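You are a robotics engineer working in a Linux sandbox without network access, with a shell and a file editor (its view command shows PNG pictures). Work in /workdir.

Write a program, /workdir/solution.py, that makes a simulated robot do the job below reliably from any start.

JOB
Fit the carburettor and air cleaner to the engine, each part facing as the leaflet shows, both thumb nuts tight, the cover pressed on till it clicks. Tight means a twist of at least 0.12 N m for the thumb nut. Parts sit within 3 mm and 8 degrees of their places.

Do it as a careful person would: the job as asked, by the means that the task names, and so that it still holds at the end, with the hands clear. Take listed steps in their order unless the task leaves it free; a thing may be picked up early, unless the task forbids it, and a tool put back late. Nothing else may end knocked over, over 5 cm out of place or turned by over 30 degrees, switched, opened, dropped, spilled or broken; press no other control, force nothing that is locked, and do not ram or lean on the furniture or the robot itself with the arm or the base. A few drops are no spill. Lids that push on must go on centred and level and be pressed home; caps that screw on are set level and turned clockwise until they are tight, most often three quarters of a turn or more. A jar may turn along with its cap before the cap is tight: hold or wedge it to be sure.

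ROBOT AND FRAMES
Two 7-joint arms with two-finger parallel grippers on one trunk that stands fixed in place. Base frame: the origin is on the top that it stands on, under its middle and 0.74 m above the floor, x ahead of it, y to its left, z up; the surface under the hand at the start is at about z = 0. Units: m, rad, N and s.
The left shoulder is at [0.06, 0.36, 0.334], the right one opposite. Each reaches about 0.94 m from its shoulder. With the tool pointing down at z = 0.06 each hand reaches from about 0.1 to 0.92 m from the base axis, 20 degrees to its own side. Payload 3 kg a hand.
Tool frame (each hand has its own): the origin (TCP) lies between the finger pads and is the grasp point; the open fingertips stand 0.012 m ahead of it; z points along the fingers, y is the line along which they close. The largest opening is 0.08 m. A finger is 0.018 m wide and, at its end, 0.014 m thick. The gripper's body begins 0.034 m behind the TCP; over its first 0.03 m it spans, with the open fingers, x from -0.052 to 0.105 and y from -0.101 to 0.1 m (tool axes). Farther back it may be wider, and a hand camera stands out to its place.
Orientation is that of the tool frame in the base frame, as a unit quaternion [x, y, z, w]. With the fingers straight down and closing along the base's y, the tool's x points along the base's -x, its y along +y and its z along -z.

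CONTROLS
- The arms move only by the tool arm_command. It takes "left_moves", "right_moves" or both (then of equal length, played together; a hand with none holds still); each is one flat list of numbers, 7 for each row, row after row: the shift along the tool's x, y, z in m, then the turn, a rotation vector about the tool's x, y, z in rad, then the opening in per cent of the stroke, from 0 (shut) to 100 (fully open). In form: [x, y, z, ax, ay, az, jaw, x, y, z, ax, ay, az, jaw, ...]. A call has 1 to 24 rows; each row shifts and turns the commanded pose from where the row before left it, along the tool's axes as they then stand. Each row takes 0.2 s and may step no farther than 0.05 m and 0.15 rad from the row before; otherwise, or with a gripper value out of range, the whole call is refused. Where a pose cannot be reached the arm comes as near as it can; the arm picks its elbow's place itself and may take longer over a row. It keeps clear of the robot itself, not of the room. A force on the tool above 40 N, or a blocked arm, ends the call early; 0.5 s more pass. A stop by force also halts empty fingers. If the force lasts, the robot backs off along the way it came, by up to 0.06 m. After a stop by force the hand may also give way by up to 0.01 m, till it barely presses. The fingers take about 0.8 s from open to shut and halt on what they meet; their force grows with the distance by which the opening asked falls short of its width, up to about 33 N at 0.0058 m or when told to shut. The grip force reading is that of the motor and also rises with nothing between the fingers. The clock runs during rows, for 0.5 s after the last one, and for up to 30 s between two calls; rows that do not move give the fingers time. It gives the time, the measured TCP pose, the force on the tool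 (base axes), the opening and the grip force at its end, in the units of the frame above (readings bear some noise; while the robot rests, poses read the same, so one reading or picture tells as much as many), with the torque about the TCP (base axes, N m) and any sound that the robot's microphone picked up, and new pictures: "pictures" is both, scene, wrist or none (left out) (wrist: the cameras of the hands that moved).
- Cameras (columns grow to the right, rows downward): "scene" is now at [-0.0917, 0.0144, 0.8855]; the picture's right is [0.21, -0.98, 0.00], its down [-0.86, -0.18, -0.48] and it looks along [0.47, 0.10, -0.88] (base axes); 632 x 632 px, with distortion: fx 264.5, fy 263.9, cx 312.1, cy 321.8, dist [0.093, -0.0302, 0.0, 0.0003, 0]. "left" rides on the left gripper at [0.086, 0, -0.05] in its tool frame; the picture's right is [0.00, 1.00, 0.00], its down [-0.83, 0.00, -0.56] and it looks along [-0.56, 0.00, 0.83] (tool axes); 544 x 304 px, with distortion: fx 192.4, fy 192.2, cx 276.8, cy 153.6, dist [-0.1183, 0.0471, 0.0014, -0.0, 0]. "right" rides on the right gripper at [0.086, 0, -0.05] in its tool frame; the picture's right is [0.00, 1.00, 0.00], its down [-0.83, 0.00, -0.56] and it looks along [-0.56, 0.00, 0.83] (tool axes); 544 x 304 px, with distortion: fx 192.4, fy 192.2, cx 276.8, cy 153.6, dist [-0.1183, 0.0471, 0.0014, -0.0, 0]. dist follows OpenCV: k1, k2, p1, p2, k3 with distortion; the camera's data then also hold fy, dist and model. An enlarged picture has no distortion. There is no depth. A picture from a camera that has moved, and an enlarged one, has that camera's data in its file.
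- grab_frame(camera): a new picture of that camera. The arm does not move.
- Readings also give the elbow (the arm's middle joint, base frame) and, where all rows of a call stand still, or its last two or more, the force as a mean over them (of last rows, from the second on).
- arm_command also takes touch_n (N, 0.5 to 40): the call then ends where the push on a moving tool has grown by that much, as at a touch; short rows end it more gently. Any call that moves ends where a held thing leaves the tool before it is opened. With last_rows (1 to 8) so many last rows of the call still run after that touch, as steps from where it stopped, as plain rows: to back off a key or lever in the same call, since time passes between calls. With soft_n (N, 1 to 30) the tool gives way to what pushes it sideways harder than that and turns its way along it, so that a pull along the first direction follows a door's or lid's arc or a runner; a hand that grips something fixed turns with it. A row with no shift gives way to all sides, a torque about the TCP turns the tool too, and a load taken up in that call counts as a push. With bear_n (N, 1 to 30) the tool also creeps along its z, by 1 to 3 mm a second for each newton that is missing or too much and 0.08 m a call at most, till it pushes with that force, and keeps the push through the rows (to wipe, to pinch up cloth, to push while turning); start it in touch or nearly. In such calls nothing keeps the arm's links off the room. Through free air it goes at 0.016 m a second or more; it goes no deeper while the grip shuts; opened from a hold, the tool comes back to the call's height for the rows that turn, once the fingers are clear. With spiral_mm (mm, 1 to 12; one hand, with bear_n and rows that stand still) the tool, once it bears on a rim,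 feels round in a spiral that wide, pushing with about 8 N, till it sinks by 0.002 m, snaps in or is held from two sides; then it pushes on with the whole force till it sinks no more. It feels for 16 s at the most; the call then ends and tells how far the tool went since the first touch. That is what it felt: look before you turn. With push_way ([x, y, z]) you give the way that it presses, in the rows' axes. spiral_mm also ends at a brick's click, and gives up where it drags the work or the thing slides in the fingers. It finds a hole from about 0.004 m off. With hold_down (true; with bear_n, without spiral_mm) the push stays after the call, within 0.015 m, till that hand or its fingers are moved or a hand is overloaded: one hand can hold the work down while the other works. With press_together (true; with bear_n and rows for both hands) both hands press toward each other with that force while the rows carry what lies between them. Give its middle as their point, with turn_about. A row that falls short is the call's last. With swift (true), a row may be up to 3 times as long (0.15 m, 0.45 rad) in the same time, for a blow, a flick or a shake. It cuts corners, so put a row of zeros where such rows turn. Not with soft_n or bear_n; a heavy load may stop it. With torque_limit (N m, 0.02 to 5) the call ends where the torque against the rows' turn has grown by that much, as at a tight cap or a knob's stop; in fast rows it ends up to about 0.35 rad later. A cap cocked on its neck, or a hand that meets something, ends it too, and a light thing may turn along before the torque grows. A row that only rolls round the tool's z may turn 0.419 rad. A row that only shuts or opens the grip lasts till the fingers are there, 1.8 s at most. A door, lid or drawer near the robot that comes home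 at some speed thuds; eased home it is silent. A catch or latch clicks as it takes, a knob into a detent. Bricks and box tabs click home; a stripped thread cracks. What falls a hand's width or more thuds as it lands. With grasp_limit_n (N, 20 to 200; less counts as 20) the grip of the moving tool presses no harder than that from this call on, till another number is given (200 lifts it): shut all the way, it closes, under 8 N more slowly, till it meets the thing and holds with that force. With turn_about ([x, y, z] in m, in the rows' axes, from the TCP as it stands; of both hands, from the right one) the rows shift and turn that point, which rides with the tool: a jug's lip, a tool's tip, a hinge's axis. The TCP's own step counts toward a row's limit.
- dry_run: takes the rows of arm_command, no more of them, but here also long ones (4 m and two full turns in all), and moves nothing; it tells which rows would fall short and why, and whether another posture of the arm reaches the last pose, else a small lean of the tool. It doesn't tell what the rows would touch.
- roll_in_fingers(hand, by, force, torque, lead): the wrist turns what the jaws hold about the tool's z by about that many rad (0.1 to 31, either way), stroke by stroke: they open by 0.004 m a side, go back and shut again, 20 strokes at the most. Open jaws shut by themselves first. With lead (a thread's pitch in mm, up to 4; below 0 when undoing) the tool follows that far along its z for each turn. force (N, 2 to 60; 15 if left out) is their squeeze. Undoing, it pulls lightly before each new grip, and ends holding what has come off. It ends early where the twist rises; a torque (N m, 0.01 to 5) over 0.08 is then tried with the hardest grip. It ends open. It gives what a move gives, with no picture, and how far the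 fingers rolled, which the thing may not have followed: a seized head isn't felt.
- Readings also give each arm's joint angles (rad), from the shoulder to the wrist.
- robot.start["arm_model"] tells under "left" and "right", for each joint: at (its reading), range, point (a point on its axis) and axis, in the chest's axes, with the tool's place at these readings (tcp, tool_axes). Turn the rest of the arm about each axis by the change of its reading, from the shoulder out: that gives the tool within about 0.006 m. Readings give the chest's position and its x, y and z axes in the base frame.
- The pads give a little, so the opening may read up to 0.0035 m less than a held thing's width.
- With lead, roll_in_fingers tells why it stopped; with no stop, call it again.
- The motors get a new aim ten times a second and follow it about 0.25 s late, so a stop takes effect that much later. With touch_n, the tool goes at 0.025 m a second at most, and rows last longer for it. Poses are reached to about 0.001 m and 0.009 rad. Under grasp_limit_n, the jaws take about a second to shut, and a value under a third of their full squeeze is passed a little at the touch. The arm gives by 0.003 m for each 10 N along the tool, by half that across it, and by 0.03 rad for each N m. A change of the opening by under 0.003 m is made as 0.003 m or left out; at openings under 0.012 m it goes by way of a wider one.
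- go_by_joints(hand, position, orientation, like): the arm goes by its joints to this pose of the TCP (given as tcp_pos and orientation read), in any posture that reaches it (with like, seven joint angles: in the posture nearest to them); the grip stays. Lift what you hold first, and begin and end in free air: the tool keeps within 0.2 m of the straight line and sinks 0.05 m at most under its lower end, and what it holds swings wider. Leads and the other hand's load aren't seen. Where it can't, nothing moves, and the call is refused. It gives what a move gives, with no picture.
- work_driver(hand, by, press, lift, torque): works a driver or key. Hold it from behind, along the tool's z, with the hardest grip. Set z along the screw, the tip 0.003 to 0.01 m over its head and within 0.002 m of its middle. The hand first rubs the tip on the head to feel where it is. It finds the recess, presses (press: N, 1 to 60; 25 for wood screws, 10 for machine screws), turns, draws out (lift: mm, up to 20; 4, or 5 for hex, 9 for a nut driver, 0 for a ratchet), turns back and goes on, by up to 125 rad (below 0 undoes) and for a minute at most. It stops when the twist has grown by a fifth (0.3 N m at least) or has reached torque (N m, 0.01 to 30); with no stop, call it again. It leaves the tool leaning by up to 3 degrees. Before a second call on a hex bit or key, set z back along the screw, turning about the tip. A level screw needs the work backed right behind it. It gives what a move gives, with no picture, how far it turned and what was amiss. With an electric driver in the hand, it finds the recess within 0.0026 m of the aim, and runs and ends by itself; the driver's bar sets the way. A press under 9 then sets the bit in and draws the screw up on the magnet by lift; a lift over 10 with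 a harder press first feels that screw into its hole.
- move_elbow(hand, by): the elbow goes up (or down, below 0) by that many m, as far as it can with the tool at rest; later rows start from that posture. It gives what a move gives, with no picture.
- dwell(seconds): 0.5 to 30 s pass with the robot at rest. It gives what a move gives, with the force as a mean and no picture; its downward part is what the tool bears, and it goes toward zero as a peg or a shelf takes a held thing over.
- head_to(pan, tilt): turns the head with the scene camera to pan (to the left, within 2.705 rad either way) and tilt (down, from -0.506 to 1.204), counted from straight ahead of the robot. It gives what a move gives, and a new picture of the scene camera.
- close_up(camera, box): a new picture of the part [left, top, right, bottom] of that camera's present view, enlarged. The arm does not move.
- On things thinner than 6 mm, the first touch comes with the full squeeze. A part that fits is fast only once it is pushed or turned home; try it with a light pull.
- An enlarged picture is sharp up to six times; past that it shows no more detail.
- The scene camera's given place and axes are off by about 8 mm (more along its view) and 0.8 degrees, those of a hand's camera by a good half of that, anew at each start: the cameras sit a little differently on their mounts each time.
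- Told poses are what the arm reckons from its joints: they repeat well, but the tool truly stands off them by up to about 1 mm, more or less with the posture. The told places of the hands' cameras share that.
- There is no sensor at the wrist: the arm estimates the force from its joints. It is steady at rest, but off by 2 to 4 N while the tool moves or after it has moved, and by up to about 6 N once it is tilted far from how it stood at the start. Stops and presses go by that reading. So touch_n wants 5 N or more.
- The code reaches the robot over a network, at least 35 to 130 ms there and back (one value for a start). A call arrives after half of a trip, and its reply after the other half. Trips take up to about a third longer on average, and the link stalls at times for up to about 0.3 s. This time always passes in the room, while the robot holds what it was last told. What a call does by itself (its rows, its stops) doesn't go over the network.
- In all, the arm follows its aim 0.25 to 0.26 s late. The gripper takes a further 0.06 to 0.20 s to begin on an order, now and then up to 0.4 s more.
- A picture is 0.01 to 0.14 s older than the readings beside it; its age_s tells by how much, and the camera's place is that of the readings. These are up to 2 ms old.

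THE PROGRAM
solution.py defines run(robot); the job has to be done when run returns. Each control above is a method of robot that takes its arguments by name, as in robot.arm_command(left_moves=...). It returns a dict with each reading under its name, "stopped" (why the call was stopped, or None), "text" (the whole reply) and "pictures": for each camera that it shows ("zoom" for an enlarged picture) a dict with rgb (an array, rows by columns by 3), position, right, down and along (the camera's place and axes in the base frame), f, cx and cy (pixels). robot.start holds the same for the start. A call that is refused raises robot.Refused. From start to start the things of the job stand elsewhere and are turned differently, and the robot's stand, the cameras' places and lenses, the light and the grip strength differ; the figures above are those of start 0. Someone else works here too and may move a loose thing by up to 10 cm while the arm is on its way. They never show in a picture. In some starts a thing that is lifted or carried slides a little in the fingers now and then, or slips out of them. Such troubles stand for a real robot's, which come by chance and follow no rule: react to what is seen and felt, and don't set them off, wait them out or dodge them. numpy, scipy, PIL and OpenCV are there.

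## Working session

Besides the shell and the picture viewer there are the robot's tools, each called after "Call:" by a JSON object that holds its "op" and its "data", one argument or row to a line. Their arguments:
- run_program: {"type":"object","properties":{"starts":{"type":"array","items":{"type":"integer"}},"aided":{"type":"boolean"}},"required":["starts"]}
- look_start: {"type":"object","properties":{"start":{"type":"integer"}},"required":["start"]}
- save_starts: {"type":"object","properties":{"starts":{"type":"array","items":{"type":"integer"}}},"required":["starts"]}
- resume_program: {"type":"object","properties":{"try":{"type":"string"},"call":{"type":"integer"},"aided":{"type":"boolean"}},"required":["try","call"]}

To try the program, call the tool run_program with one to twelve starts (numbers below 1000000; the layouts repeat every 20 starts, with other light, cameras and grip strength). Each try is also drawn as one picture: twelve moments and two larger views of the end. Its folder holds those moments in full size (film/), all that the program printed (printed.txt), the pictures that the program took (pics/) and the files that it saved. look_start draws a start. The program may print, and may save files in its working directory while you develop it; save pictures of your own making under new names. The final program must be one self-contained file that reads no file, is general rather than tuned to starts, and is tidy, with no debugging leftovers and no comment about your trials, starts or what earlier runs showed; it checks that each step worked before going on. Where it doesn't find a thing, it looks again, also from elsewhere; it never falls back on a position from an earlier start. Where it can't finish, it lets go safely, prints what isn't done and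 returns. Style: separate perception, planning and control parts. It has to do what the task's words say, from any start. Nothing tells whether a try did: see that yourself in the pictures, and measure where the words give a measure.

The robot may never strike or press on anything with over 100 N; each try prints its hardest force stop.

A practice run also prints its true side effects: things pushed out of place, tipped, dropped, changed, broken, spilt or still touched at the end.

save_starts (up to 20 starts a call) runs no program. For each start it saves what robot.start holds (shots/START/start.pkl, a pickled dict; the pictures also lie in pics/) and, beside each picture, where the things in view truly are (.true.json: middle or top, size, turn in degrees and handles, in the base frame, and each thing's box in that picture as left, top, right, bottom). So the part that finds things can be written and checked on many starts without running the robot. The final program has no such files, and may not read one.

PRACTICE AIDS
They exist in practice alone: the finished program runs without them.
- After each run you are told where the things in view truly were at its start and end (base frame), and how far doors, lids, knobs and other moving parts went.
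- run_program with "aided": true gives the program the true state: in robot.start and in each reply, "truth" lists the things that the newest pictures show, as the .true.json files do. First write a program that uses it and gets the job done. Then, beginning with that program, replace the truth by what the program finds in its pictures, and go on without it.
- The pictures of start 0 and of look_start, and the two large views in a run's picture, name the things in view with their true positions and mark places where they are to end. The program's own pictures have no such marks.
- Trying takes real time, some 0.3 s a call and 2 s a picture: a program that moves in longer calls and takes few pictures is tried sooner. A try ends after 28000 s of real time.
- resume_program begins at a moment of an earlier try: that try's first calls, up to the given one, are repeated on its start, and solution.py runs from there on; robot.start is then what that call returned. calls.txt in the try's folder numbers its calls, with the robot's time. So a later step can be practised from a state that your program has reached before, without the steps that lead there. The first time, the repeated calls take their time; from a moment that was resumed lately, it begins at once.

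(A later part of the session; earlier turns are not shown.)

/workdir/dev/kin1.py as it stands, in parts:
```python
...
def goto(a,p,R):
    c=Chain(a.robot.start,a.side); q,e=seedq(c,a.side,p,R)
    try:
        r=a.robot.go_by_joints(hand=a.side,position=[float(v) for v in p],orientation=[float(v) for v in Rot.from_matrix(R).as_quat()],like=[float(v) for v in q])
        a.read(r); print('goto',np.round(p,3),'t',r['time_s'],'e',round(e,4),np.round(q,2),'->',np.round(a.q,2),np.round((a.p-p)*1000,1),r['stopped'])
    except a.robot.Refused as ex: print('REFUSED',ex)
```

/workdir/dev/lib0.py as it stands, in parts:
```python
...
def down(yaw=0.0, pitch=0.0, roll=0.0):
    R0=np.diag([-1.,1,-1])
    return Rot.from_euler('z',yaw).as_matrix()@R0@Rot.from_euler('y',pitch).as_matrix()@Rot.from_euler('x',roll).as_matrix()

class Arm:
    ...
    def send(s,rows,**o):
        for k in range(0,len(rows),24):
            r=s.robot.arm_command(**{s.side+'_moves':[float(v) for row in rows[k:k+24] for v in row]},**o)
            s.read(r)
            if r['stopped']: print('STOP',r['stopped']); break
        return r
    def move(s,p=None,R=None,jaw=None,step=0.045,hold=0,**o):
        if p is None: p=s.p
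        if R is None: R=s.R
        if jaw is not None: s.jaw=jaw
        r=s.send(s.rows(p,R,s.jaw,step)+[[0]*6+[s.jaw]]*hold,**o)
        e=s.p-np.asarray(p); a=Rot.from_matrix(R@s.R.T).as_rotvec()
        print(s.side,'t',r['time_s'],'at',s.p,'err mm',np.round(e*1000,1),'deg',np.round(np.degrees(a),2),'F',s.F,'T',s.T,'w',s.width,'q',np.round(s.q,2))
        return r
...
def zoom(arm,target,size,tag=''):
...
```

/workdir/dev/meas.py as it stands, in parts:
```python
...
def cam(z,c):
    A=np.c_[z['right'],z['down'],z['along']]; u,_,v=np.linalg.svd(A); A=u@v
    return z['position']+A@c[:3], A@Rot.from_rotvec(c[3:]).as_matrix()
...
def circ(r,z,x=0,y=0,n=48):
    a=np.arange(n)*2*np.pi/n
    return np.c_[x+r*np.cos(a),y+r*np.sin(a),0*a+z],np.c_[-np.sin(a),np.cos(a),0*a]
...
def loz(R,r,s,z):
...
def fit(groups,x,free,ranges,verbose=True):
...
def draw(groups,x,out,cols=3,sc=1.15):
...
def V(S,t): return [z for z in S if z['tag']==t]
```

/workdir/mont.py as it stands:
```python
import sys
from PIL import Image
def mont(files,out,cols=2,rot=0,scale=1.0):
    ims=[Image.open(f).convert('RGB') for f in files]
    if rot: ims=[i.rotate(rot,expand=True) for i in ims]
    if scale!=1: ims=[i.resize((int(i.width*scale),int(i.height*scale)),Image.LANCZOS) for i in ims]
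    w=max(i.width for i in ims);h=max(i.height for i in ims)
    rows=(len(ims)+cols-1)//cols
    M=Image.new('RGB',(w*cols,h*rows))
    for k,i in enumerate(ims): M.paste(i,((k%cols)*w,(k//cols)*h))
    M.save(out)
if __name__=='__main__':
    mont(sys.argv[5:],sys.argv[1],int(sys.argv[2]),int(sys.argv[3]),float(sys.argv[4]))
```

Call:
{"op": "run_program", "data": {
  "starts": [3,7,12],
  "aided": true
}}

```text
start 3: the program ran to its end; ended at 102 s after 86 calls; force stops 0; side effects: none; picture: runs/005_start3/film.png
truly, at the start (base frame, m): intake gasket middle [0.29, 0.225, 0.02], turned -90.0 degrees; insulator block middle [0.195, 0.28, 0.013], turned -2.0 degrees; baffle plate middle [0.299, 0.415, 0.031], turned -90.0 degrees; intake gasket middle [0.37, 0.225, 0.02], turned -90.0 degrees; new carburettor middle [0.421, 0.385, 0.027], turned 103.0 degrees; filter base middle [0.437, -0.145, 0.017], turned -90.0 degrees; pleated element middle [0.466, -0.354, 0.026], turned 103.0 degrees; pre-filter sleeve middle [0.288, -0.14, 0.025], turned -90.0 degrees; thumb nut middle [0.262, 0.11, 0.019], turned -90.0 degrees; thumb nut middle [0.201, -0.115, 0.009], turned -100.0 degrees; filter cover middle [0.295, -0.314, 0.038], turned -165.0 degrees; intake leaflet middle [0.646, 0.049, 0.133], turned -89.0 degrees; towel middle [0.338, 0.604, 0.022], its own corners [[0.307, 0.686, 0.003], [0.23, 0.609, 0.008], [0.449, 0.548, 0.003], [0.395, 0.674, 0.021]], 25% lying open; short engine middle [0.375, 0.055, 0.09], turned -90.0 degrees
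truly, at the end (base frame, m): intake gasket middle [0.29, 0.225, 0.02], turned -90.0 degrees; insulator block middle [0.195, 0.28, 0.013], turned -2.0 degrees; baffle plate middle [0.299, 0.415, 0.031], turned -90.0 degrees; intake gasket middle [0.37, 0.225, 0.02], turned -90.0 degrees; new carburettor middle [0.421, 0.385, 0.027], turned 103.0 degrees; filter base middle [0.437, -0.145, 0.017], turned -90.0 degrees; pleated element middle [0.466, -0.354, 0.026], turned 103.0 degrees; pre-filter sleeve middle [0.288, -0.14, 0.025], turned -90.0 degrees; thumb nut middle [0.262, 0.11, 0.019], turned -90.0 degrees; thumb nut middle [0.201, -0.115, 0.009], turned -100.0 degrees; filter cover middle [0.295, -0.314, 0.038], turned -165.0 degrees; towel middle [0.338, 0.604, 0.022], its own corners [[0.307, 0.686, 0.003], [0.23, 0.609, 0.008], [0.449, 0.548, 0.003], [0.395, 0.674, 0.021]], 25% lying open
5  0.02 -0.2   2.38  0.18  1.23  0.25]
goto [ 0.45 -0.5   0.35] t 102.3 e 0.0 [-0.34 -0.42 -0.    2.46 -0.    1.1  -0.34] -> [-0.34 -0.42 -0.01  2.46 -0.    1.1  -0.34] [-0.3 -0.2 -0.2] None
dict_keys(['stopped', 'text', 'taken', 'truth', 'pictures']) taken
dict_keys(['stopped', 'text', 'left hand would fall short', 'truth', 'pictures']) left hand would fall short: row 1, 2 (row 1: the arm would meet the robot's body; short by 0.091 m and 0.0 rad; another posture of the arm reaches the last pose)
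{'stopped': None, 'text': 'every row is in reach', 'every row is in reach': '', 'truth': [{'name': 'intake gasket', 'centre': [0.29, 0.225, 0.02], 'size': [0.062, 0.038, 0.002], 'yaw': -90.0, 'tilt': 0, 'foot_top_z': [0.019, 0.021]}, {'name': 'insulator block', 'centre': [0.195, 0.28, 0.013], 'size': [0.062, 0.038, 0.016], 'yaw': -2.0, 'tilt': 10, 'foot_top_z': [0.0, 0.026]}, {'name': 'baffle plate', 'centre': [0.299, 0.415, 0.031], 'size': [0.068, 0.058, 0.024], 'yaw': -90.0, 'tilt': 0, 'foot_top_z': [0.019, 0.043]}, {'name': 'intake gasket', 'centre': [0.37, 0.225, 0.02], 'size': [0.062, 0.038, 0.002], 'yaw': -90.0, 'tilt': 0, 'foot_top_z': [0.019, 0.021]}, {'name': 'new carburettor', 'centre': [0.421, 0.385, 0.027], 'size': [0.071, 0.055, 0.034], 'yaw': 103.0, 'tilt': 0, 'foot_top_z': [0.01, 0.044]}, {'name': 'filter base', 'centre': [0.437, -0.145, 0.017], 'size': [0.122, 0.122, 0.014], 'yaw': -90.0, 'tilt': 0, 'foot_top_z': [0.01, 0.024]}, {'name': 'pleated element', 'centre': [0.466, -0.354, 0.026], 'size': [0.092, 0.092, 0.032], 'yaw': 103.0, 'tilt': 0, 'foot_top_z': [0.01, 0.042]}, {'name': 'pre-filter sleeve', 'centre': [0.288, -0.14, 0.025], 'size': [0.107, 0.107, 0.03], 'yaw': -90.0, 'tilt': 0, 'foot_top_z': [0.01, 0.04]}, {'name': 'thumb nut', 'centre': [0.262, 0.11, 0.019], 'size': [0.016, 0.016, 0.017], 'yaw': -90.0, 'tilt': 0, 'foot_top_z': [0.01, 0.027]}, {'name': 'thumb nut', 'centre': [0.201, -0.115, 0.009], 'size': [0.016, 0.016, 0.017], 'yaw': -100.0, 'tilt': 0, 'foot_top_z': [0.0, 0.017]}, {'name': 'filter cover', 'centre': [0.295, -0.314, 0.038], 'size': [0.122, 0.122, 0.056], 'yaw': -165.0, 'tilt': 0, 'foot_top_z': [0.01, 0.066]}, {'name': 'towel', 'centre': [0.338, 0.604, 0.022], 'corners': [[0.449, 0.548, 0.003], [0.302, 0.706, 0.016], [0.23, 0.609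, 0.008], [0.394, 0.501, 0.006]], 'top_z': 0.067, 'own_corners': [[0.307, 0.686, 0.003], [0.23, 0.609, 0.008], [0.449, 0.548, 0.003], [0.395, 0.674, 0.021]], 'lies_open': 0.25}], 'pictures': {}}

start 7: the program ran to its end; ended at 100 s after 86 calls; force stops 0; side effects: none; picture: runs/005_start7/film.png
truly, at the start (base frame, m): intake gasket middle [0.29, 0.125, 0.02], turned -90.0 degrees; insulator block middle [0.21, 0.156, 0.014], turned 140.0 degrees; baffle plate middle [0.299, 0.315, 0.031], turned -90.0 degrees; intake gasket middle [0.37, 0.125, 0.02], turned -90.0 degrees; new carburettor middle [0.395, 0.346, 0.027], turned 25.0 degrees; filter base middle [0.437, -0.245, 0.017], turned -90.0 degrees; pleated element middle [0.489, -0.398, 0.026], turned 141.0 degrees; pre-filter sleeve middle [0.288, -0.24, 0.025], turned -90.0 degrees; thumb nut middle [0.33, 0.222, 0.019], turned -81.0 degrees; thumb nut middle [0.26, -0.151, 0.019], turned 40.0 degrees; filter cover middle [0.299, -0.407, 0.038], turned 83.0 degrees; intake leaflet middle [0.646, -0.044, 0.133], turned -88.0 degrees; short engine middle [0.375, -0.045, 0.09], turned -90.0 degrees; towel middle [0.338, 0.504, 0.022], its own corners [[0.307, 0.586, 0.003], [0.23, 0.509, 0.008], [0.449, 0.448, 0.003], [0.395, 0.574, 0.021]], 25% lying open
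truly, at the end (base frame, m): intake gasket middle [0.29, 0.125, 0.02], turned -90.0 degrees; insulator block middle [0.21, 0.156, 0.014], turned 140.0 degrees; baffle plate middle [0.299, 0.315, 0.031], turned -90.0 degrees; intake gasket middle [0.37, 0.125, 0.02], turned -90.0 degrees; new carburettor middle [0.395, 0.346, 0.027], turned 25.0 degrees; filter base middle [0.437, -0.245, 0.017], turned -90.0 degrees; pleated element middle [0.489, -0.398, 0.026], turned 141.0 degrees; pre-filter sleeve middle [0.288, -0.24, 0.025], turned -90.0 degrees; thumb nut middle [0.33, 0.222, 0.019], turned -81.0 degrees; thumb nut middle [0.26, -0.151, 0.019], turned 40.0 degrees; filter cover middle [0.299, -0.407, 0.038], turned 83.0 degrees; towel middle [0.338, 0.504, 0.022], its own corners [[0.307, 0.586, 0.003], [0.23, 0.509, 0.008], [0.449, 0.448, 0.003], [0.395, 0.574, 0.021]], 25% lying open
.18 -0.04 -0.04  2.45  0.07  1.23  0.1 ]
goto [ 0.45 -0.5   0.35] t 100.2 e 0.0 [-0.34 -0.42 -0.    2.46 -0.    1.1  -0.34] -> [-0.33 -0.42 -0.01  2.46 -0.    1.1  -0.34] [ 0.6  0.6 -0.3] None
dict_keys(['stopped', 'text', 'taken', 'truth', 'pictures']) taken
dict_keys(['stopped', 'text', 'left hand would fall short', 'truth', 'pictures']) left hand would fall short: row 1, 2 (row 1: the arm would meet the robot's body; short by 0.09 m and 0.0 rad; another posture of the arm reaches the last pose)
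{'stopped': None, 'text': 'every row is in reach', 'every row is in reach': '', 'truth': [{'name': 'intake gasket', 'centre': [0.29, 0.125, 0.02], 'size': [0.062, 0.038, 0.002], 'yaw': -90.0, 'tilt': 0, 'foot_top_z': [0.019, 0.021]}, {'name': 'insulator block', 'centre': [0.21, 0.156, 0.014], 'size': [0.062, 0.038, 0.016], 'yaw': 140.0, 'tilt': 14, 'foot_top_z': [-0.002, 0.031]}, {'name': 'baffle plate', 'centre': [0.299, 0.315, 0.031], 'size': [0.068, 0.058, 0.024], 'yaw': -90.0, 'tilt': 0, 'foot_top_z': [0.019, 0.043]}, {'name': 'intake gasket', 'centre': [0.37, 0.125, 0.02], 'size': [0.062, 0.038, 0.002], 'yaw': -90.0, 'tilt': 0, 'foot_top_z': [0.019, 0.021]}, {'name': 'new carburettor', 'centre': [0.395, 0.346, 0.027], 'size': [0.071, 0.055, 0.034], 'yaw': 25.0, 'tilt': 0, 'foot_top_z': [0.01, 0.044]}, {'name': 'filter base', 'centre': [0.437, -0.245, 0.017], 'size': [0.122, 0.122, 0.014], 'yaw': -90.0, 'tilt': 0, 'foot_top_z': [0.01, 0.024]}, {'name': 'pleated element', 'centre': [0.489, -0.398, 0.026], 'size': [0.092, 0.092, 0.032], 'yaw': 141.0, 'tilt': 0, 'foot_top_z': [0.01, 0.042]}, {'name': 'pre-filter sleeve', 'centre': [0.288, -0.24, 0.025], 'size': [0.107, 0.107, 0.03], 'yaw': -90.0, 'tilt': 0, 'foot_top_z': [0.01, 0.04]}, {'name': 'thumb nut', 'centre': [0.33, 0.222, 0.019], 'size': [0.016, 0.016, 0.017], 'yaw': -81.0, 'tilt': 0, 'foot_top_z': [0.01, 0.027]}, {'name': 'thumb nut', 'centre': [0.26, -0.151, 0.019], 'size': [0.016, 0.016, 0.017], 'yaw': 40.0, 'tilt': 0, 'foot_top_z': [0.01, 0.027]}, {'name': 'filter cover', 'centre': [0.299, -0.407, 0.038], 'size': [0.122, 0.122, 0.056], 'yaw': 83.0, 'tilt': 0, 'foot_top_z': [0.01, 0.066]}, {'name': 'towel', 'centre': [0.338, 0.504, 0.022], 'corners': [[0.449, 0.448, 0.003], [0.302, 0.606, 0.016], [0.23, 0.509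, 0.008], [0.394, 0.401, 0.006]], 'top_z': 0.067, 'own_corners': [[0.307, 0.586, 0.003], [0.23, 0.509, 0.008], [0.449, 0.448, 0.003], [0.395, 0.574, 0.021]], 'lies_open': 0.25}], 'pictures': {}}

start 12: the program ran to its end; ended at 110 s after 86 calls; force stops 0; side effects: none; picture: runs/005_start12/film.png
truly, at the start (base frame, m): intake gasket middle [0.29, 0.225, 0.02], turned -90.0 degrees; insulator block middle [0.172, 0.187, 0.008], turned -110.0 degrees; baffle plate middle [0.299, 0.415, 0.031], turned -90.0 degrees; intake gasket middle [0.37, 0.225, 0.02], turned -90.0 degrees; new carburettor middle [0.407, 0.397, 0.027], turned 162.0 degrees; filter base middle [0.437, -0.145, 0.017], turned -90.0 degrees; pleated element middle [0.438, -0.319, 0.026], turned 22.0 degrees; pre-filter sleeve middle [0.288, -0.14, 0.025], turned -90.0 degrees; thumb nut middle [0.375, 0.338, 0.019], turned -75.0 degrees; thumb nut middle [0.182, -0.015, 0.009], turned 108.0 degrees; filter cover middle [0.268, -0.282, 0.038], turned 12.0 degrees; intake leaflet middle [0.645, 0.085, 0.133], turned -92.0 degrees; short engine middle [0.375, 0.055, 0.09], turned -90.0 degrees; intake kit board middle [0.375, 0.05, 0.01], turned -90.0 degrees
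truly, at the end (base frame, m): intake gasket middle [0.29, 0.225, 0.02], turned -90.0 degrees; insulator block middle [0.172, 0.187, 0.008], turned -110.0 degrees; baffle plate middle [0.299, 0.415, 0.031], turned -90.0 degrees; intake gasket middle [0.37, 0.225, 0.02], turned -90.0 degrees; new carburettor middle [0.407, 0.397, 0.027], turned 162.0 degrees; filter base middle [0.437, -0.145, 0.017], turned -90.0 degrees; pleated element middle [0.438, -0.319, 0.026], turned 22.0 degrees; pre-filter sleeve middle [0.288, -0.14, 0.025], turned -90.0 degrees; thumb nut middle [0.375, 0.338, 0.019], turned -75.0 degrees; thumb nut middle [0.182, -0.015, 0.009], turned 108.0 degrees; filter cover middle [0.268, -0.282, 0.038], turned 12.0 degrees; towel middle [0.338, 0.604, 0.022], its own corners [[0.307, 0.686, 0.003], [0.23, 0.609, 0.008], [0.449, 0.548, 0.003], [0.395, 0.674, 0.021]], 25% lying open
55  0.02 -0.2   2.37  0.18  1.23  0.25]
goto [ 0.45 -0.5   0.35] t 109.8 e 0.0 [-0.34 -0.42 -0.    2.46 -0.    1.1  -0.34] -> [-0.33 -0.42 -0.01  2.46 -0.01  1.1  -0.34] [ 0.6 -0.2  0.1] None
dict_keys(['stopped', 'text', 'taken', 'truth', 'pictures']) taken
dict_keys(['stopped', 'text', 'left hand would fall short', 'truth', 'pictures']) left hand would fall short: row 1, 2 (row 1: the arm would meet the robot's body; short by 0.091 m and 0.0 rad; another posture of the arm reaches the last pose)
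{'stopped': None, 'text': 'every row is in reach', 'every row is in reach': '', 'truth': [{'name': 'intake gasket', 'centre': [0.29, 0.225, 0.02], 'size': [0.062, 0.038, 0.002], 'yaw': -90.0, 'tilt': 0, 'foot_top_z': [0.019, 0.021]}, {'name': 'insulator block', 'centre': [0.172, 0.187, 0.008], 'size': [0.062, 0.038, 0.016], 'yaw': -110.0, 'tilt': 0, 'foot_top_z': [0.0, 0.016]}, {'name': 'baffle plate', 'centre': [0.299, 0.415, 0.031], 'size': [0.068, 0.058, 0.024], 'yaw': -90.0, 'tilt': 0, 'foot_top_z': [0.019, 0.043]}, {'name': 'intake gasket', 'centre': [0.37, 0.225, 0.02], 'size': [0.062, 0.038, 0.002], 'yaw': -90.0, 'tilt': 0, 'foot_top_z': [0.019, 0.021]}, {'name': 'new carburettor', 'centre': [0.407, 0.397, 0.027], 'size': [0.071, 0.055, 0.034], 'yaw': 162.0, 'tilt': 0, 'foot_top_z': [0.01, 0.044]}, {'name': 'filter base', 'centre': [0.437, -0.145, 0.017], 'size': [0.122, 0.122, 0.014], 'yaw': -90.0, 'tilt': 0, 'foot_top_z': [0.01, 0.024]}, {'name': 'pleated element', 'centre': [0.438, -0.319, 0.026], 'size': [0.092, 0.092, 0.032], 'yaw': 22.0, 'tilt': 0, 'foot_top_z': [0.01, 0.042]}, {'name': 'pre-filter sleeve', 'centre': [0.288, -0.14, 0.025], 'size': [0.107, 0.107, 0.03], 'yaw': -90.0, 'tilt': 0, 'foot_top_z': [0.01, 0.04]}, {'name': 'thumb nut', 'centre': [0.375, 0.338, 0.019], 'size': [0.016, 0.016, 0.017], 'yaw': -75.0, 'tilt': 0, 'foot_top_z': [0.01, 0.027]}, {'name': 'thumb nut', 'centre': [0.182, -0.015, 0.009], 'size': [0.016, 0.016, 0.017], 'yaw': 108.0, 'tilt': 0, 'foot_top_z': [0.0, 0.017]}, {'name': 'filter cover', 'centre': [0.268, -0.282, 0.038], 'size': [0.122, 0.122, 0.056], 'yaw': 12.0, 'tilt': 0, 'foot_top_z': [0.01, 0.066]}, {'name': 'towel', 'centre': [0.338, 0.604, 0.022], 'corners': [[0.449, 0.548, 0.003], [0.302, 0.706, 0.016], [0.23, 0.609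, 0.008], [0.394, 0.501, 0.006]], 'top_z': 0.067, 'own_corners': [[0.307, 0.686, 0.003], [0.23, 0.609, 0.008], [0.449, 0.548, 0.003], [0.395, 0.674, 0.021]], 'lies_open': 0.25}], 'pictures': {}}
```

```bash
cd /workdir; grep CAM runs/005_start3/printed.txt | head -12; cat > dev/m2.py <<'EOF'
from meas import *
fl=lambda x:[loz(19,9,22,0),circ(8.8,-0.6)]+[circ(x['t'][0],x['t'][1],s*22,n=24) for s in(1,-1)]
fl0=lambda x:[loz(19,9,22,0)]
out={}
for s,y in((3,.05),(7,-.05),(12,.05)):
    S=pickle.load(open(f'runs/005_start{s}/shots.pkl','rb'))
    for side in('left','right'):
        E=V(S,'cal'+side)
        x=dict(c=np.zeros(6),pe=[.375,y,.1,0,0,-np.pi/2],t=[1.6,69.5])
        G=[(E,fl0,'pe','c')]
        x=fit(G,x,dict(pe=[0,1],c=[0,1,2]),[16,12,10,8,8,6,6],0)
        x=fit(G,x,dict(pe=[0,1,2,5],c=range(6)),[5,4,3,3,2],0)
        G=[(E,fl,'pe','c')]
        x=fit(G,x,dict(pe=[0,1,2,5],c=range(6),t=[0,1]),[4,3,3,2])
        print(s,side,x['pe']*1000,x['c']*1000,x['t'])
        out[s,side]=x['c']
        D=[]
        for z in E:
            y2=fit([([z],fl,'pe','c')],x,dict(pe=[0,1,2]),[3,2,2],0); D.append((y2['pe']-x['pe'])[:3]*1000)
        print('   per-view rms',np.std(D,0))
        if s==3 and side=='right': draw(G,x,'pics/a.png',4,0.8)
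pickle.dump(out,open('dev/cal5.pkl','wb'))
EOF
python3 dev/m2.py;  python3 mont.py pics/b.png 3 0 1.1 $(ls runs/005_start3/pics/*zoom.png | sed -n '11,13p;24,26p')
```

```text
CAM [-0.1  0.1  0.4] [ 86.4  -0.5 -50.4] [-1.e-04  1.e+00 -6.e-04] [-5.607e-01  3.000e-04  8.281e-01] 0.025
CAM [ 0.3  0.4 -0.1] [ 86.2  -0.5 -50.7] [-3.e-04  1.e+00 -5.e-04] [-5.610e-01  2.000e-04  8.278e-01] 0.03
CAM [ 0.   0.  -0.1] [ 86.2  -0.9 -50.8] [ 8.0e-04  1.0e+00 -1.2e-03] [-0.5613  0.0013  0.8276] 0.051
CAM [ 0.3 -0.2 -0.2] [ 86.3  -0.8 -50.4] [-0.002  1.    -0.   ] [-0.5617 -0.0011  0.8273] 0.023
CAM [-0.3 -0.1  0. ] [ 87.   -0.2 -50.6] [-6.e-04  1.e+00 -8.e-04] [-5.624e-01  2.000e-04  8.269e-01] 0.022
CAM [ 0.1 -0.3  0.1] [ 86.8  -0.3 -50.4] [ 0.0018  1.     -0.0013] [-0.5615  0.002   0.8275] 0.026
CAM [0.  0.1 0. ] [ 85.6  -0.5 -50.7] [-3.0000e-04  1.0001e+00  4.0000e-04] [-5.617e-01 -4.000e-04  8.273e-01] 0.041
CAM [ 0.1 -0.3 -0.1] [ 85.5  -0.4 -50.6] [-1.200e-03  9.999e-01 -4.000e-04] [-5.629e-01 -4.000e-04  8.266e-01] 0.022
CAM [ 0.1 -0.3  0.2] [ 86.2  -0.7 -50.5] [-2.0e-04  1.0e+00 -1.5e-03] [-0.5599  0.0011  0.8285] 0.032
CAM [-0.3  0.1 -0.2] [ 86.4  -0.6 -50.8] [-1.e-03  1.e+00 -4.e-04] [-5.618e-01 -2.000e-04  8.274e-01] 0.028
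CAM [-0.1 -0.1  0. ] [ 86.6   0.5 -50.2] [-1.3e-03  1.0e+00 -7.0e-04] [-5.610e-01 -2.000e-04  8.279e-01] 0.041
CAM [0.2 0.3 0.4] [ 86.4   0.7 -50.5] [-1.2e-03  1.0e+00 -6.0e-04] [-5.609e-01 -2.000e-04  8.278e-01] 0.042
median res 0.407 inl 0.89
3 left [  374.62    49.56    97.51     0.       0.   -1573.81] [-3.09  1.1  -7.55 -2.12 -2.04  0.58] [ 1.71 69.51]
   per-view rms [0.23 0.4  0.45]
median res 0.521 inl 0.78
3 right [  375.26    49.49    99.11     0.       0.   -1591.43] [ -3.09  -4.02   1.02 -16.07  17.48   8.79] [ 1.56 69.61]
   per-view rms [0.23 0.14 0.31]
median res 0.405 inl 0.87
7 left [  376.21   -49.27    97.31     0.       0.   -1570.11] [-5.05  1.43 -0.46  8.67 15.63  3.09] [ 1.68 68.97]
   per-view rms [0.33 0.29 0.56]
median res 0.428 inl 0.83
7 right [  375.34   -50.43    98.81     0.       0.   -1575.62] [-1.1  -1.94  9.52  8.2  26.45  6.11] [ 1.52 69.17]
   per-view rms [0.3  0.25 0.46]
median res 0.42 inl 0.83
12 left [  374.44    50.61    97.84     0.       0.   -1569.21] [-4.51  3.01 -4.05 20.67  6.65 -3.33] [ 1.7  69.49]
   per-view rms [0.51 0.17 0.38]
median res 0.264 inl 0.92
12 right [  375.74    50.27    97.64     0.       0.   -1569.77] [ 0.78 -0.67 -7.15 -2.73  8.28 -8.7 ] [ 1.69 71.44]
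   per-view rms [0.26 0.21 0.3 ]
```

View /workdir/pics/b.png

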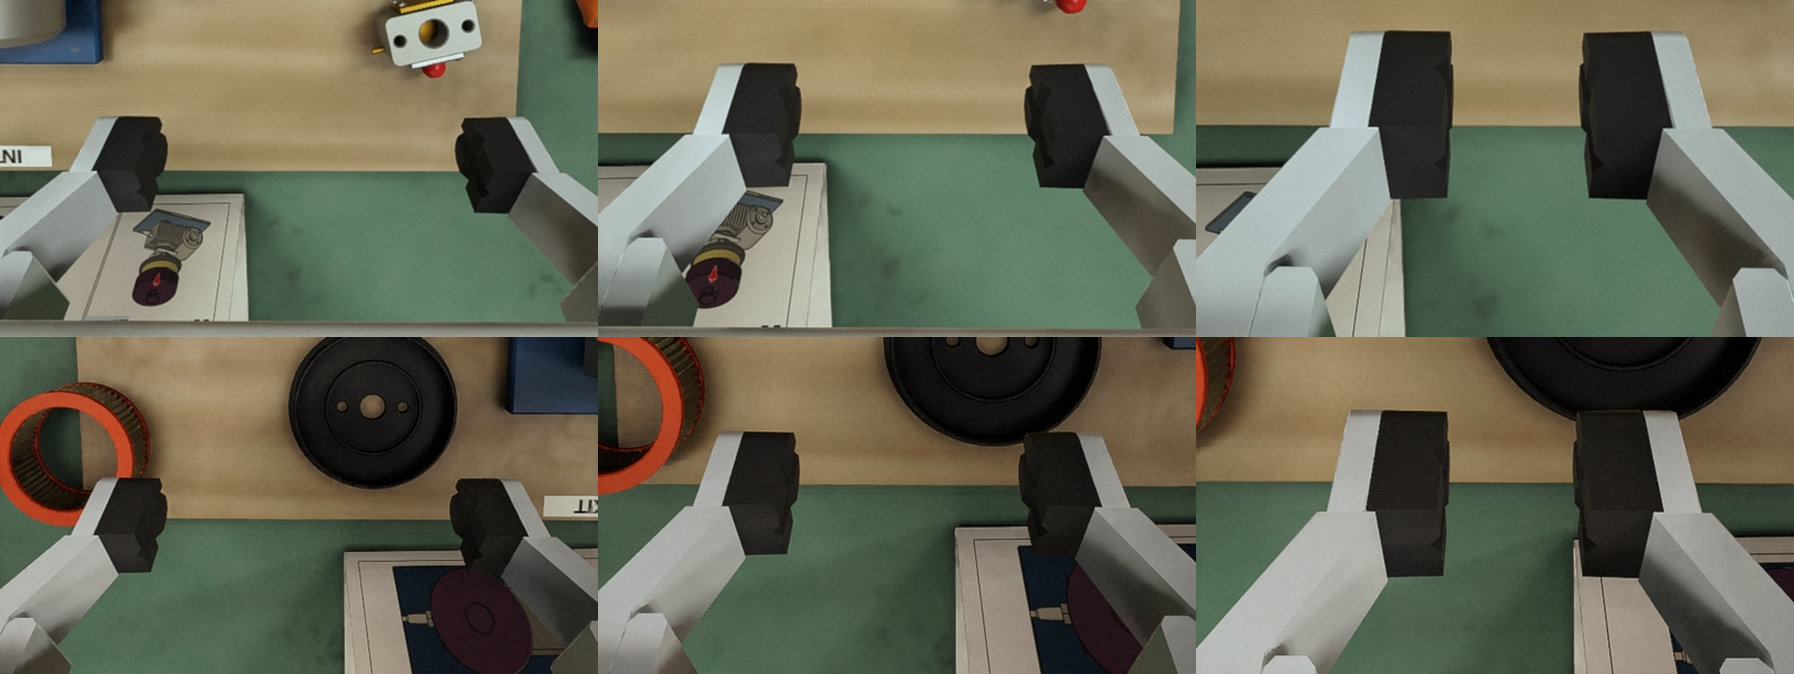

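```bash
cd /workdir; cat > dev/m2.py <<'EOF'
import meas
from meas import *
def proj(z,c,X):
    p,A=cam(z,c[:6]); x=(X-p)@A; return x[:,:2]/x[:,2:]*z['f']*(1+c[6])+[z['cx'],z['cy']]
meas.proj=proj
fl=lambda x:[loz(x['f'][0],x['f'][1],22,0),circ(x['f'][2],-0.6)]+[circ(x['t'][0],x['t'][1],s*22,n=24) for s in(1,-1)]
cal=pickle.load(open('dev/cal5.pkl','rb'))
M=np.array([[0,-.8275,-.5615],[1,0,0],[0,-.5615,.8275]])
for s,y in((3,.05),(7,-.05),(12,.05)):
    S=pickle.load(open(f'runs/005_start{s}/shots.pkl','rb'))
    for side in('left','right'):
      for mode in('told','f','tcp','tcppos'):
        E=[dict(z) for z in V(S,'cal'+side)]
        if mode=='tcp':
            for z in E: z['position']=z['p']+z['R']@[.0862,0,-.0505]; z['right'],z['down'],z['along']=(z['R']@M).T
        if mode=='tcppos':
            for z in E: z['position']=z['p']+np.c_[z['right'],z['down'],z['along']]@M.T@[.0862,0,-.0505]
        x=dict(c=np.r_[cal[s,side],0],pe=[.375,y,.098,0,0,-np.pi/2],t=[1.6,69.5],f=[19,9,8.8])
        G=[(E,fl,'pe','c')]
        x=fit(G,x,dict(pe=[0,1,2,5],c=range(6)),[6,5,4,4,3],0)
        x=fit(G,x,dict(pe=range(6),c=range(7 if mode=='f' else 6),t=[0,1],f=[0,1,2]),[4,3,3,2,2],0)
        D=[]
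        for z in E:
            y2=fit([([z],fl,'pe','c')],x,dict(pe=[0,1,2]),[3,2,2],0); D.append((y2['pe']-x['pe'])[:3]*1000)
        print(s,side,mode,x['pe']*1000,x['c']*1000,x['t'],x['f'],np.std(D,0))
EOF
python3 dev/m2.py | tr -s ' '
```

```text
3 left told [ 374.63 49.57 97.6 1.03 0.57 -1571.21] [-2.67 1.1 -7.35 -2.03 -4.14 0.64 0. ] [ 1.71 71.45] [18.83 8.78 8.84] [0.25 0.11 0.32]
3 left f [ 374.63 49.57 97.55 1.03 0.67 -1571.17] [-2.66 1.32 -8.17 -0.89 -4.18 0.66 4.66] [ 1.7 71.56] [18.83 8.78 8.84] [0.2 0.11 0.23]
3 left tcp [ 374.87 50.19 97.76 0.12 0.91 -1571.79] [-2.7 1.41 -7.83 -1.79 -3.95 -1.36 0. ] [ 1.71 71.53] [18.87 8.79 8.86] [0.31 0.09 0.37]
3 left tcppos [ 374.79 50.2 97.75 0.75 0.97 -1570.5 ] [-2.88 1.25 -7.79 -2.39 -3.17 -1.72 0. ] [ 1.72 71.53] [18.85 8.86 8.85] [0.27 0.09 0.35]
3 right told [ 375.16 49.83 97.76 -1.43 1.29 -1575.4 ] [ -0.97 -3.69 1.54 -15.45 4.65 12.52 0. ] [ 1.66 69.83] [19.02 9.11 8.8 ] [0.41 0.1 0.69]
3 right f [ 375.15 49.86 97.67 -1.68 3.23 -1576.59] [ -1.04 -3.87 3.97 -16.35 4.57 13.87 -13.76] [ 1.62 69.56] [19.05 9.09 8.77] [0.47 0.11 0.72]
3 right tcp [ 375.33 50.3 97.79 -1.13 -4.22 -1567.14] [ -3.34 -5.13 1.28 -21.5 20.31 8.57 0. ] [ 1.62 69.64] [18.9 9.05 8.68] [0.11 0.17 0.42]
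3 right tcppos [ 375.23 50.3 97.8 3.35 -2.2 -1559.8 ] [ -3.7 -4.91 1.18 -20.84 21.65 8.8 0. ] [ 1.57 69.63] [18.91 9.04 8.73] [0.16 0.1 0.52]
7 left told [ 376.14 -49.25 97.2 -0.87 1.34 -1573.7 ] [-3.98 1.91 0.28 11.87 10.92 1.24 0. ] [ 1.64 68.38] [18.78 8.85 8.85] [0.22 0.11 0.49]
7 left f [ 376.16 -49.26 97.28 3.43 -0.14 -1570.31] [-4.35 1.5 -0.6 9.68 12.83 1.06 3.56] [ 1.84 69.02] [18.8 8.86 8.85] [0.23 0.25 0.6 ]
7 left tcp [ 375.63 -49.53 97.01 1. -3.53 -1573.42] [-4.54 0.22 -0.44 2.47 13.79 3.28 0. ] [ 1.73 68.62] [18.83 8.86 8.85] [0.18 0.2 0.5 ]
7 left tcppos [ 375.68 -49.42 97.3 2.8 -2.73 -1573.95] [-5.27 0.29 -0.37 2.85 17.51 3.99 0. ] [ 1.67 68.38] [18.77 8.85 8.83] [0.16 0.23 0.35]
7 right told [ 375.3 -50.41 99.01 2.02 -1.69 -1576.31] [-1.6 -3.16 9.78 2.65 29.29 5.85 0. ] [ 1.57 68.89] [18.86 8.8 8.86] [0.32 0.22 0.44]
7 right f [ 375.31 -50.43 99.03 2.3 -1.67 -1575.58] [-1.57 -3.37 10.33 1.64 29.18 6.39 -2.88] [ 1.55 68.95] [18.85 8.8 8.85] [0.3 0.25 0.41]
7 right tcp [ 375.54 -50.21 99.22 1.47 1.08 -1581.96] [-1.3 -2.4 9.7 4.91 27.69 4.66 0. ] [ 1.68 69.08] [18.82 8.83 8.86] [0.28 0.15 0.42]
7 right tcppos [ 375.59 -50.02 99.02 0.22 3.5 -1588.02] [-0.74 -2.39 10.28 6.27 22.93 10.38 0. ] [ 1.67 68.55] [18.77 8.76 8.86] [0.25 0.28 0.58]
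12 left told [ 374.4 50.6 97.98 1.16 -5. -1568.73] [-3.31 0.46 -3.62 9.62 1.28 -4.39 0. ] [ 1.75 68.5 ] [18.78 8.74 8.85] [0.2 0.14 0.31]
12 left f [ 374.4 50.63 98.05 -0.39 -4.46 -1568.9 ] [ -3.93 -0.37 -0.33 5.92 4.21 -3.28 -16.45] [ 1.82 67.92] [18.76 8.72 8.84] [0.17 0.09 0.27]
12 left tcp [ 375.02 50.15 97.34 -2.77 -3.68 -1572.13] [-2.99 0.93 -2.62 11.8 -0.25 -4.07 0. ] [ 1.9 68.65] [18.74 8.74 8.83] [0.22 0.27 0.43]
12 left tcppos [ 375.13 50.04 97.66 -4.73 -6.44 -1572.33] [-3.16 0.4 -3.23 9.37 -0.11 -4.24 0. ] [ 1.85 68.75] [18.73 8.73 8.84] [0.27 0.23 0.43]
12 right told [ 375.77 50.35 97.61 0.94 -1.14 -1568.62] [ 0.64 -0.85 -6.89 -3.3 9.27 -9.01 0. ] [ 1.7 71.45] [18.9 8.8 8.8] [0.22 0.19 0.26]
12 right f [ 375.77 50.33 97.64 0.87 -1.26 -1568.95] [ 0.67 -0.89 -6.86 -3.54 9. -9.02 -0.34] [ 1.7 71.42] [18.88 8.81 8.8 ] [0.22 0.18 0.27]
12 right tcp [ 375.06 49.96 97.73 1.59 -1.01 -1571.57] [ 0.58 -0.86 -6.79 -3.87 8.38 -5.36 0. ] [ 1.73 71.14] [18.82 8.79 8.78] [0.13 0.15 0.28]
12 right tcppos [ 375.07 50.09 97.99 1.55 -0.67 -1571.2 ] [ 0.62 -0.72 -6.93 -3.06 8.5 -6.93 0. ] [ 1.74 71.04] [18.83 8.76 8.77] [0.21 0.19 0.35]
```

```bash
cd /workdir
cat > dev/m3.py <<'EOF'
from meas import *
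def holes(rb,rh,z=0,s=22): return [circ(rb,z),circ(rh,z,s,n=24),circ(rh,z,-s,n=24)]
I=V(S6,'insulator');F=V(S6,'base');El=V(S6,'element');Sl=V(S6,'sleeve');Co=V(S6,'cover')
x=dict(c=np.array([3.18,-3.58,0,-2.5,-26.5,3.3])*1e-3,pi=[.168,.2034,.0088,0,0,3.062],pf=[.437,-.145,.006,0,0,-np.pi/2],h=[9,3.5],pl=[.503,-.282,.035,0,0,0],l=[46,35],ps=[.288,-.14,.033,0,0,0],s=[52.5,48])
ins=lambda x:[loz(18.85,8.85,22,0)]+holes(9.6,4.1)
bs=lambda x:holes(x['h'][0],x['h'][1])
el=lambda x:[circ(x['l'][0],0,n=90),circ(x['l'][1],0,n=90)]
G=[(I,ins,'pi','c'),(F,bs,'pf','c'),(El,el,'pl','c')]
x=fit(G,x,dict(pf=[0,1,2],pl=[0,1,2]),[14,12,10,8,6,5])
x=fit(G,x,dict(pf=[0,1,2,5],pl=[0,1,2],pi=[0,1,2,5],c=[0,1,3,4,5],l=[0,1],h=[0,1]),[5,4,3,3,2])
# fix the height by the insulator's known top
dz=.016-x['pi'][2]; x['c'][:3]+=np.array([0,.5615,-.8275])*dz
for k in('pi','pf','pl'): x[k][2]+=dz
x=fit(G,x,dict(pf=[0,1,2,5],pl=[0,1,2],pi=[0,1,5],c=range(6),l=[0,1],h=[0,1]),[3,3,2])
for k in x: print(k,np.array(x[k])*(1000 if len(x[k])==6 else 1))
pickle.dump(x,open('dev/cal6r.pkl','wb'))
# radial/height edge maps of the round parts
def rz(views,c,ctr,rr,zz):
    out=np.zeros((len(zz),len(rr)))
    for z in views:
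        g=cv2.GaussianBlur(np.log(z['rgb'].astype('f4')+8),(0,0),.7)
        for i,h in enumerate(zz):
            a=np.arange(180)*np.pi/90
            X=np.stack([ctr[0]+np.outer(rr,np.cos(a))*1e-3,ctr[1]+np.outer(rr,np.sin(a))*1e-3,np.full((len(rr),180),h*1e-3)],-1)
            uv=proj(z,c,X.reshape(-1,3)).reshape(len(rr),180,2).astype('f4')
            v=cv2.remap(g,uv[...,0],uv[...,1],cv2.INTER_LINEAR)
            out[i]+=np.minimum(np.linalg.norm(np.gradient(v,axis=0),axis=2),.06).mean(1)
    return out
rr=np.arange(5,66,.2);zz=np.arange(70,5,-.25)
ims=[]
from scipy.ndimage import maximum_filter
for nm,vs,ctr in(('base',F,x['pf']),('el',El,x['pl']),('sleeve',Sl,[.288,-.14]),('cover',Co,[.2701,-.3192])):
    o=rz(vs,x['c'],ctr,rr,zz); m=(o==maximum_filter(o,(9,4)))&(o>.55*o.max())
    pk=sorted([(-round(o[i,j]/o.max(),2),round(rr[j],1),round(zz[i],1)) for i,j in zip(*np.nonzero(m))])[:14]
    print(nm,[tuple(map(float,p)) for p in pk])
    ims.append((255*(o/o.max())**1.5).astype('u1'))
cv2.imwrite('pics/a.png',np.hstack(ims))
EOF
python3 dev/m3.py
```

```text
median res 0.708 inl 0.58
median res 0.305 inl 0.9
median res 0.328 inl 0.88
c [ 0.2   0.12 -5.55 -4.91 -6.14 -1.42]
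pi [ 167.85  203.44   16.      0.      0.   3066.62]
pf [  436.66  -144.5     12.       0.       0.   -1575.7 ]
h [8.54 3.08]
pl [ 502.45 -281.55   41.53    0.      0.      0.  ]
l [46.15 35.88]
ps [ 288. -140.   33.    0.    0.    0.]
s [52.5 48. ]
base [(-1.0, 8.4, 12.0), (-1.0, 8.6, 12.2), (-1.0, 9.8, 14.0), (-1.0, 55.4, 24.5), (-1.0, 56.6, 24.2), (-0.99, 55.0, 25.2), (-0.99, 57.6, 23.2), (-0.98, 33.8, 17.0), (-0.98, 34.4, 15.8), (-0.98, 35.6, 15.2), (-0.98, 54.8, 22.5), (-0.97, 33.2, 16.8), (-0.97, 35.0, 15.0), (-0.97, 55.6, 21.8)]
el [(-1.0, 35.6, 41.2), (-1.0, 35.6, 41.5), (-1.0, 35.6, 41.8), (-1.0, 35.8, 41.2), (-1.0, 35.8, 41.5), (-1.0, 35.8, 41.8), (-1.0, 36.0, 41.0), (-1.0, 36.0, 41.2), (-1.0, 36.0, 41.5), (-1.0, 36.2, 41.2), (-1.0, 36.2, 41.5), (-1.0, 45.8, 42.2), (-1.0, 46.0, 42.0), (-1.0, 46.0, 42.2)]
sleeve [(-1.0, 46.8, 38.0), (-0.97, 52.8, 39.8), (-0.91, 47.6, 40.5), (-0.85, 47.0, 11.0), (-0.81, 46.2, 44.0), (-0.8, 46.0, 41.5), (-0.77, 54.8, 33.2), (-0.76, 45.0, 42.2), (-0.73, 43.8, 46.0), (-0.68, 47.8, 32.8), (-0.68, 50.0, 35.0), (-0.65, 43.0, 50.5), (-0.65, 49.2, 31.5), (-0.65, 49.2, 33.0)]
cover [(-1.0, 18.2, 50.8), (-0.99, 60.4, 46.5), (-0.95, 16.2, 62.2), (-0.86, 61.4, 43.5), (-0.83, 17.0, 63.5), (-0.78, 18.4, 64.8), (-0.73, 16.2, 48.0), (-0.7, 16.4, 66.5), (-0.66, 15.6, 66.0), (-0.65, 20.0, 41.2), (-0.61, 8.8, 40.2), (-0.58, 56.0, 58.8), (-0.58, 57.0, 55.8), (-0.57, 18.4, 32.0)]
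```

View /workdir/pics/a.png

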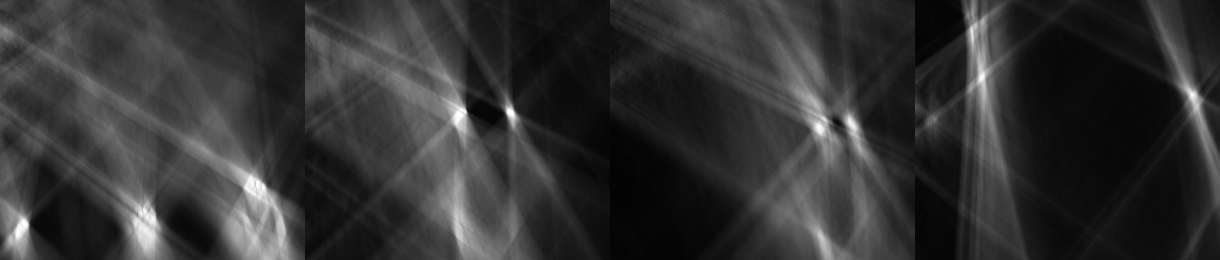

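```bash
cd /workdir
sed -i "s/        print(s.side,'t'/        log(s.side,'t'/; s/print('STOP'/log('STOP'/" dev/lib0.py; sed -i "s/print('goto'/log('goto'/" dev/kin1.py; cat >> dev/lib0.py <<'EOF'
def log(*a):
    with open('log.txt','a') as f: print(*a,file=f)
def extra(r):
    skip=('time_s','left_','right_','chest','head','left joints','right joints')
    return ' | '.join(l for l in r['text'].split('\n') if not l.startswith(skip))
def tr(robot,name,cam='scene'):
    return [t for t in robot.grab_frame(camera=cam)['truth'] if t['name']==name]
EOF
cat > dev/e1.py <<'EOF'
def run(robot):
    L=Arm(robot,'left'); Rr=Arm(robot,'right')
    C=np.array([0.375,0.05,0.098])
    goto(Rr,[0.45,-0.5,0.35],down())
    def stack(A,name,top,yaw,pitch,w,depth,th,seat,pyaw,out=(0,0,0),ppitch=None):
        log('=====',name)
        R=down(yaw,pitch); g=np.array(top)+[0,0,0.012-depth]
        goto(A,[g[0]+2*out[0],g[1]+2*out[1],0.25],R)
        A.move(g-0.06*R[:,2]+out,R,jaw=100); A.move(g-0.02*R[:,2]); zoom(A,top,0.06,name+'-pre')
        A.move(g,touch_n=8); r=A.move(jaw=0,hold=6,grasp_limit_n=20); log('grip',r[A.side+'_grip_force'],extra(r))
        zoom(A,top,0.05,name+'-grip')
        A.move(g-0.06*R[:,2]+out); A.move([g[0]+2*out[0],g[1]+2*out[1],0.25])
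        R=down(pyaw,pitch if ppitch is None else ppitch); off=0.012-depth+th
        goto(A,[C[0],C[1],0.25],R)
        A.move([C[0],C[1],0.1695+off+0.008],R); A.move([C[0],C[1],0.1695+off+0.008],R,hold=2)
        zoom(A,[C[0],C[1],0.17],0.06,name+'-over')
        r=A.move([C[0],C[1],seat+off-0.002],R,step=0.004,touch_n=7); log(extra(r),'bottom at',A.p[2]-off)
        zoom(A,[C[0],C[1],A.p[2]-off],0.06,name+'-down')
        r=A.move(A.p+[0,0,0.002]); r=A.move(jaw=100,hold=6); log(extra(r))
        A.move(A.p+[0,0,0.06]); z=zoom(A,[C[0],C[1],seat],0.07,name+'-done')
        log([ (t['name'],t['centre'],t['yaw'],t['tilt']) for t in z['truth'] if 'yaw' in t and abs(t['centre'][1]-0.05)<0.01 and t['centre'][2]>0.095 and t['centre'][0]<0.5])
        A.move(A.p+[0,0,0.03])
    stack(L,'gasket',[0.37,0.225,0.0205],0,0,0.062,0.005,0.0015,0.098,0)
    goto(L,[0.45,0.5,0.35],down())
    stack(Rr,'insulator',[0.1936,0.28,0.021],np.radians(88),0,0.062,0.009,0.016,0.0995,0)
    goto(Rr,[0.45,-0.5,0.35],down())
    stack(L,'baffle',[0.2995,0.415,0.0205],0,0.3,0.068,0.006,0.0015,0.1155,0,out=(0.015,0,0))
    stack(L,'gasket2',[0.29,0.225,0.0205],0,0.2,0.062,0.005,0.0015,0.117,0,out=(0.015,0,0))
EOF
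cat dev/lib0.py dev/kin1.py dev/e1.py > solution.py
```

```text
(no output)
```

Call:
{"op": "run_program", "data": {
  "starts": [3],
  "aided": true
}}

```text
start 3: the program ran to its end; ended at 114 s after 83 calls; force stops 6, the hardest at 337 N; side effects: ca engine was pushed out of place; picture: runs/006_start3/film.png
truly, at the start (base frame, m): intake gasket middle [0.29, 0.225, 0.02], turned -90.0 degrees; insulator block middle [0.195, 0.28, 0.013], turned -2.0 degrees; baffle plate middle [0.299, 0.415, 0.031], turned -90.0 degrees; intake gasket middle [0.37, 0.225, 0.02], turned -90.0 degrees; new carburettor middle [0.421, 0.385, 0.027], turned 103.0 degrees; filter base middle [0.437, -0.145, 0.017], turned -90.0 degrees; pleated element middle [0.466, -0.354, 0.026], turned 103.0 degrees; pre-filter sleeve middle [0.288, -0.14, 0.025], turned -90.0 degrees; thumb nut middle [0.262, 0.11, 0.019], turned -90.0 degrees; thumb nut middle [0.201, -0.115, 0.009], turned -100.0 degrees; filter cover middle [0.295, -0.314, 0.038], turned -165.0 degrees; intake leaflet middle [0.646, 0.049, 0.133], turned -89.0 degrees; towel middle [0.338, 0.604, 0.022], its own corners [[0.307, 0.686, 0.003], [0.23, 0.609, 0.008], [0.449, 0.548, 0.003], [0.395, 0.674, 0.021]], 25% lying open; short engine middle [0.375, 0.055, 0.09], turned -90.0 degrees
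truly, at the end (base frame, m): intake gasket middle [0.376, 0.05, 0.011], turned -90.0 degrees; insulator block middle [0.195, 0.28, 0.013], turned -2.0 degrees; intake gasket middle [0.37, 0.225, 0.02], turned -90.0 degrees; new carburettor middle [0.424, 0.385, 0.027], turned 99.0 degrees; filter base middle [0.437, -0.145, 0.017], turned -90.0 degrees; pleated element middle [0.466, -0.354, 0.026], turned 103.0 degrees; pre-filter sleeve middle [0.288, -0.14, 0.025], turned -90.0 degrees; thumb nut middle [0.262, 0.11, 0.019], turned -90.0 degrees; thumb nut middle [0.201, -0.115, 0.009], turned -100.0 degrees; filter cover middle [0.295, -0.314, 0.038], turned -165.0 degrees; intake kit board middle [0.375, 0.05, 0.01], turned -90.0 degrees; intake leaflet middle [0.646, 0.049, 0.133], turned -89.0 degrees; short engine middle [0.343, 0.458, 0.11], turned -87.0 degrees
REFUSED it found no way there; nothing moved
```

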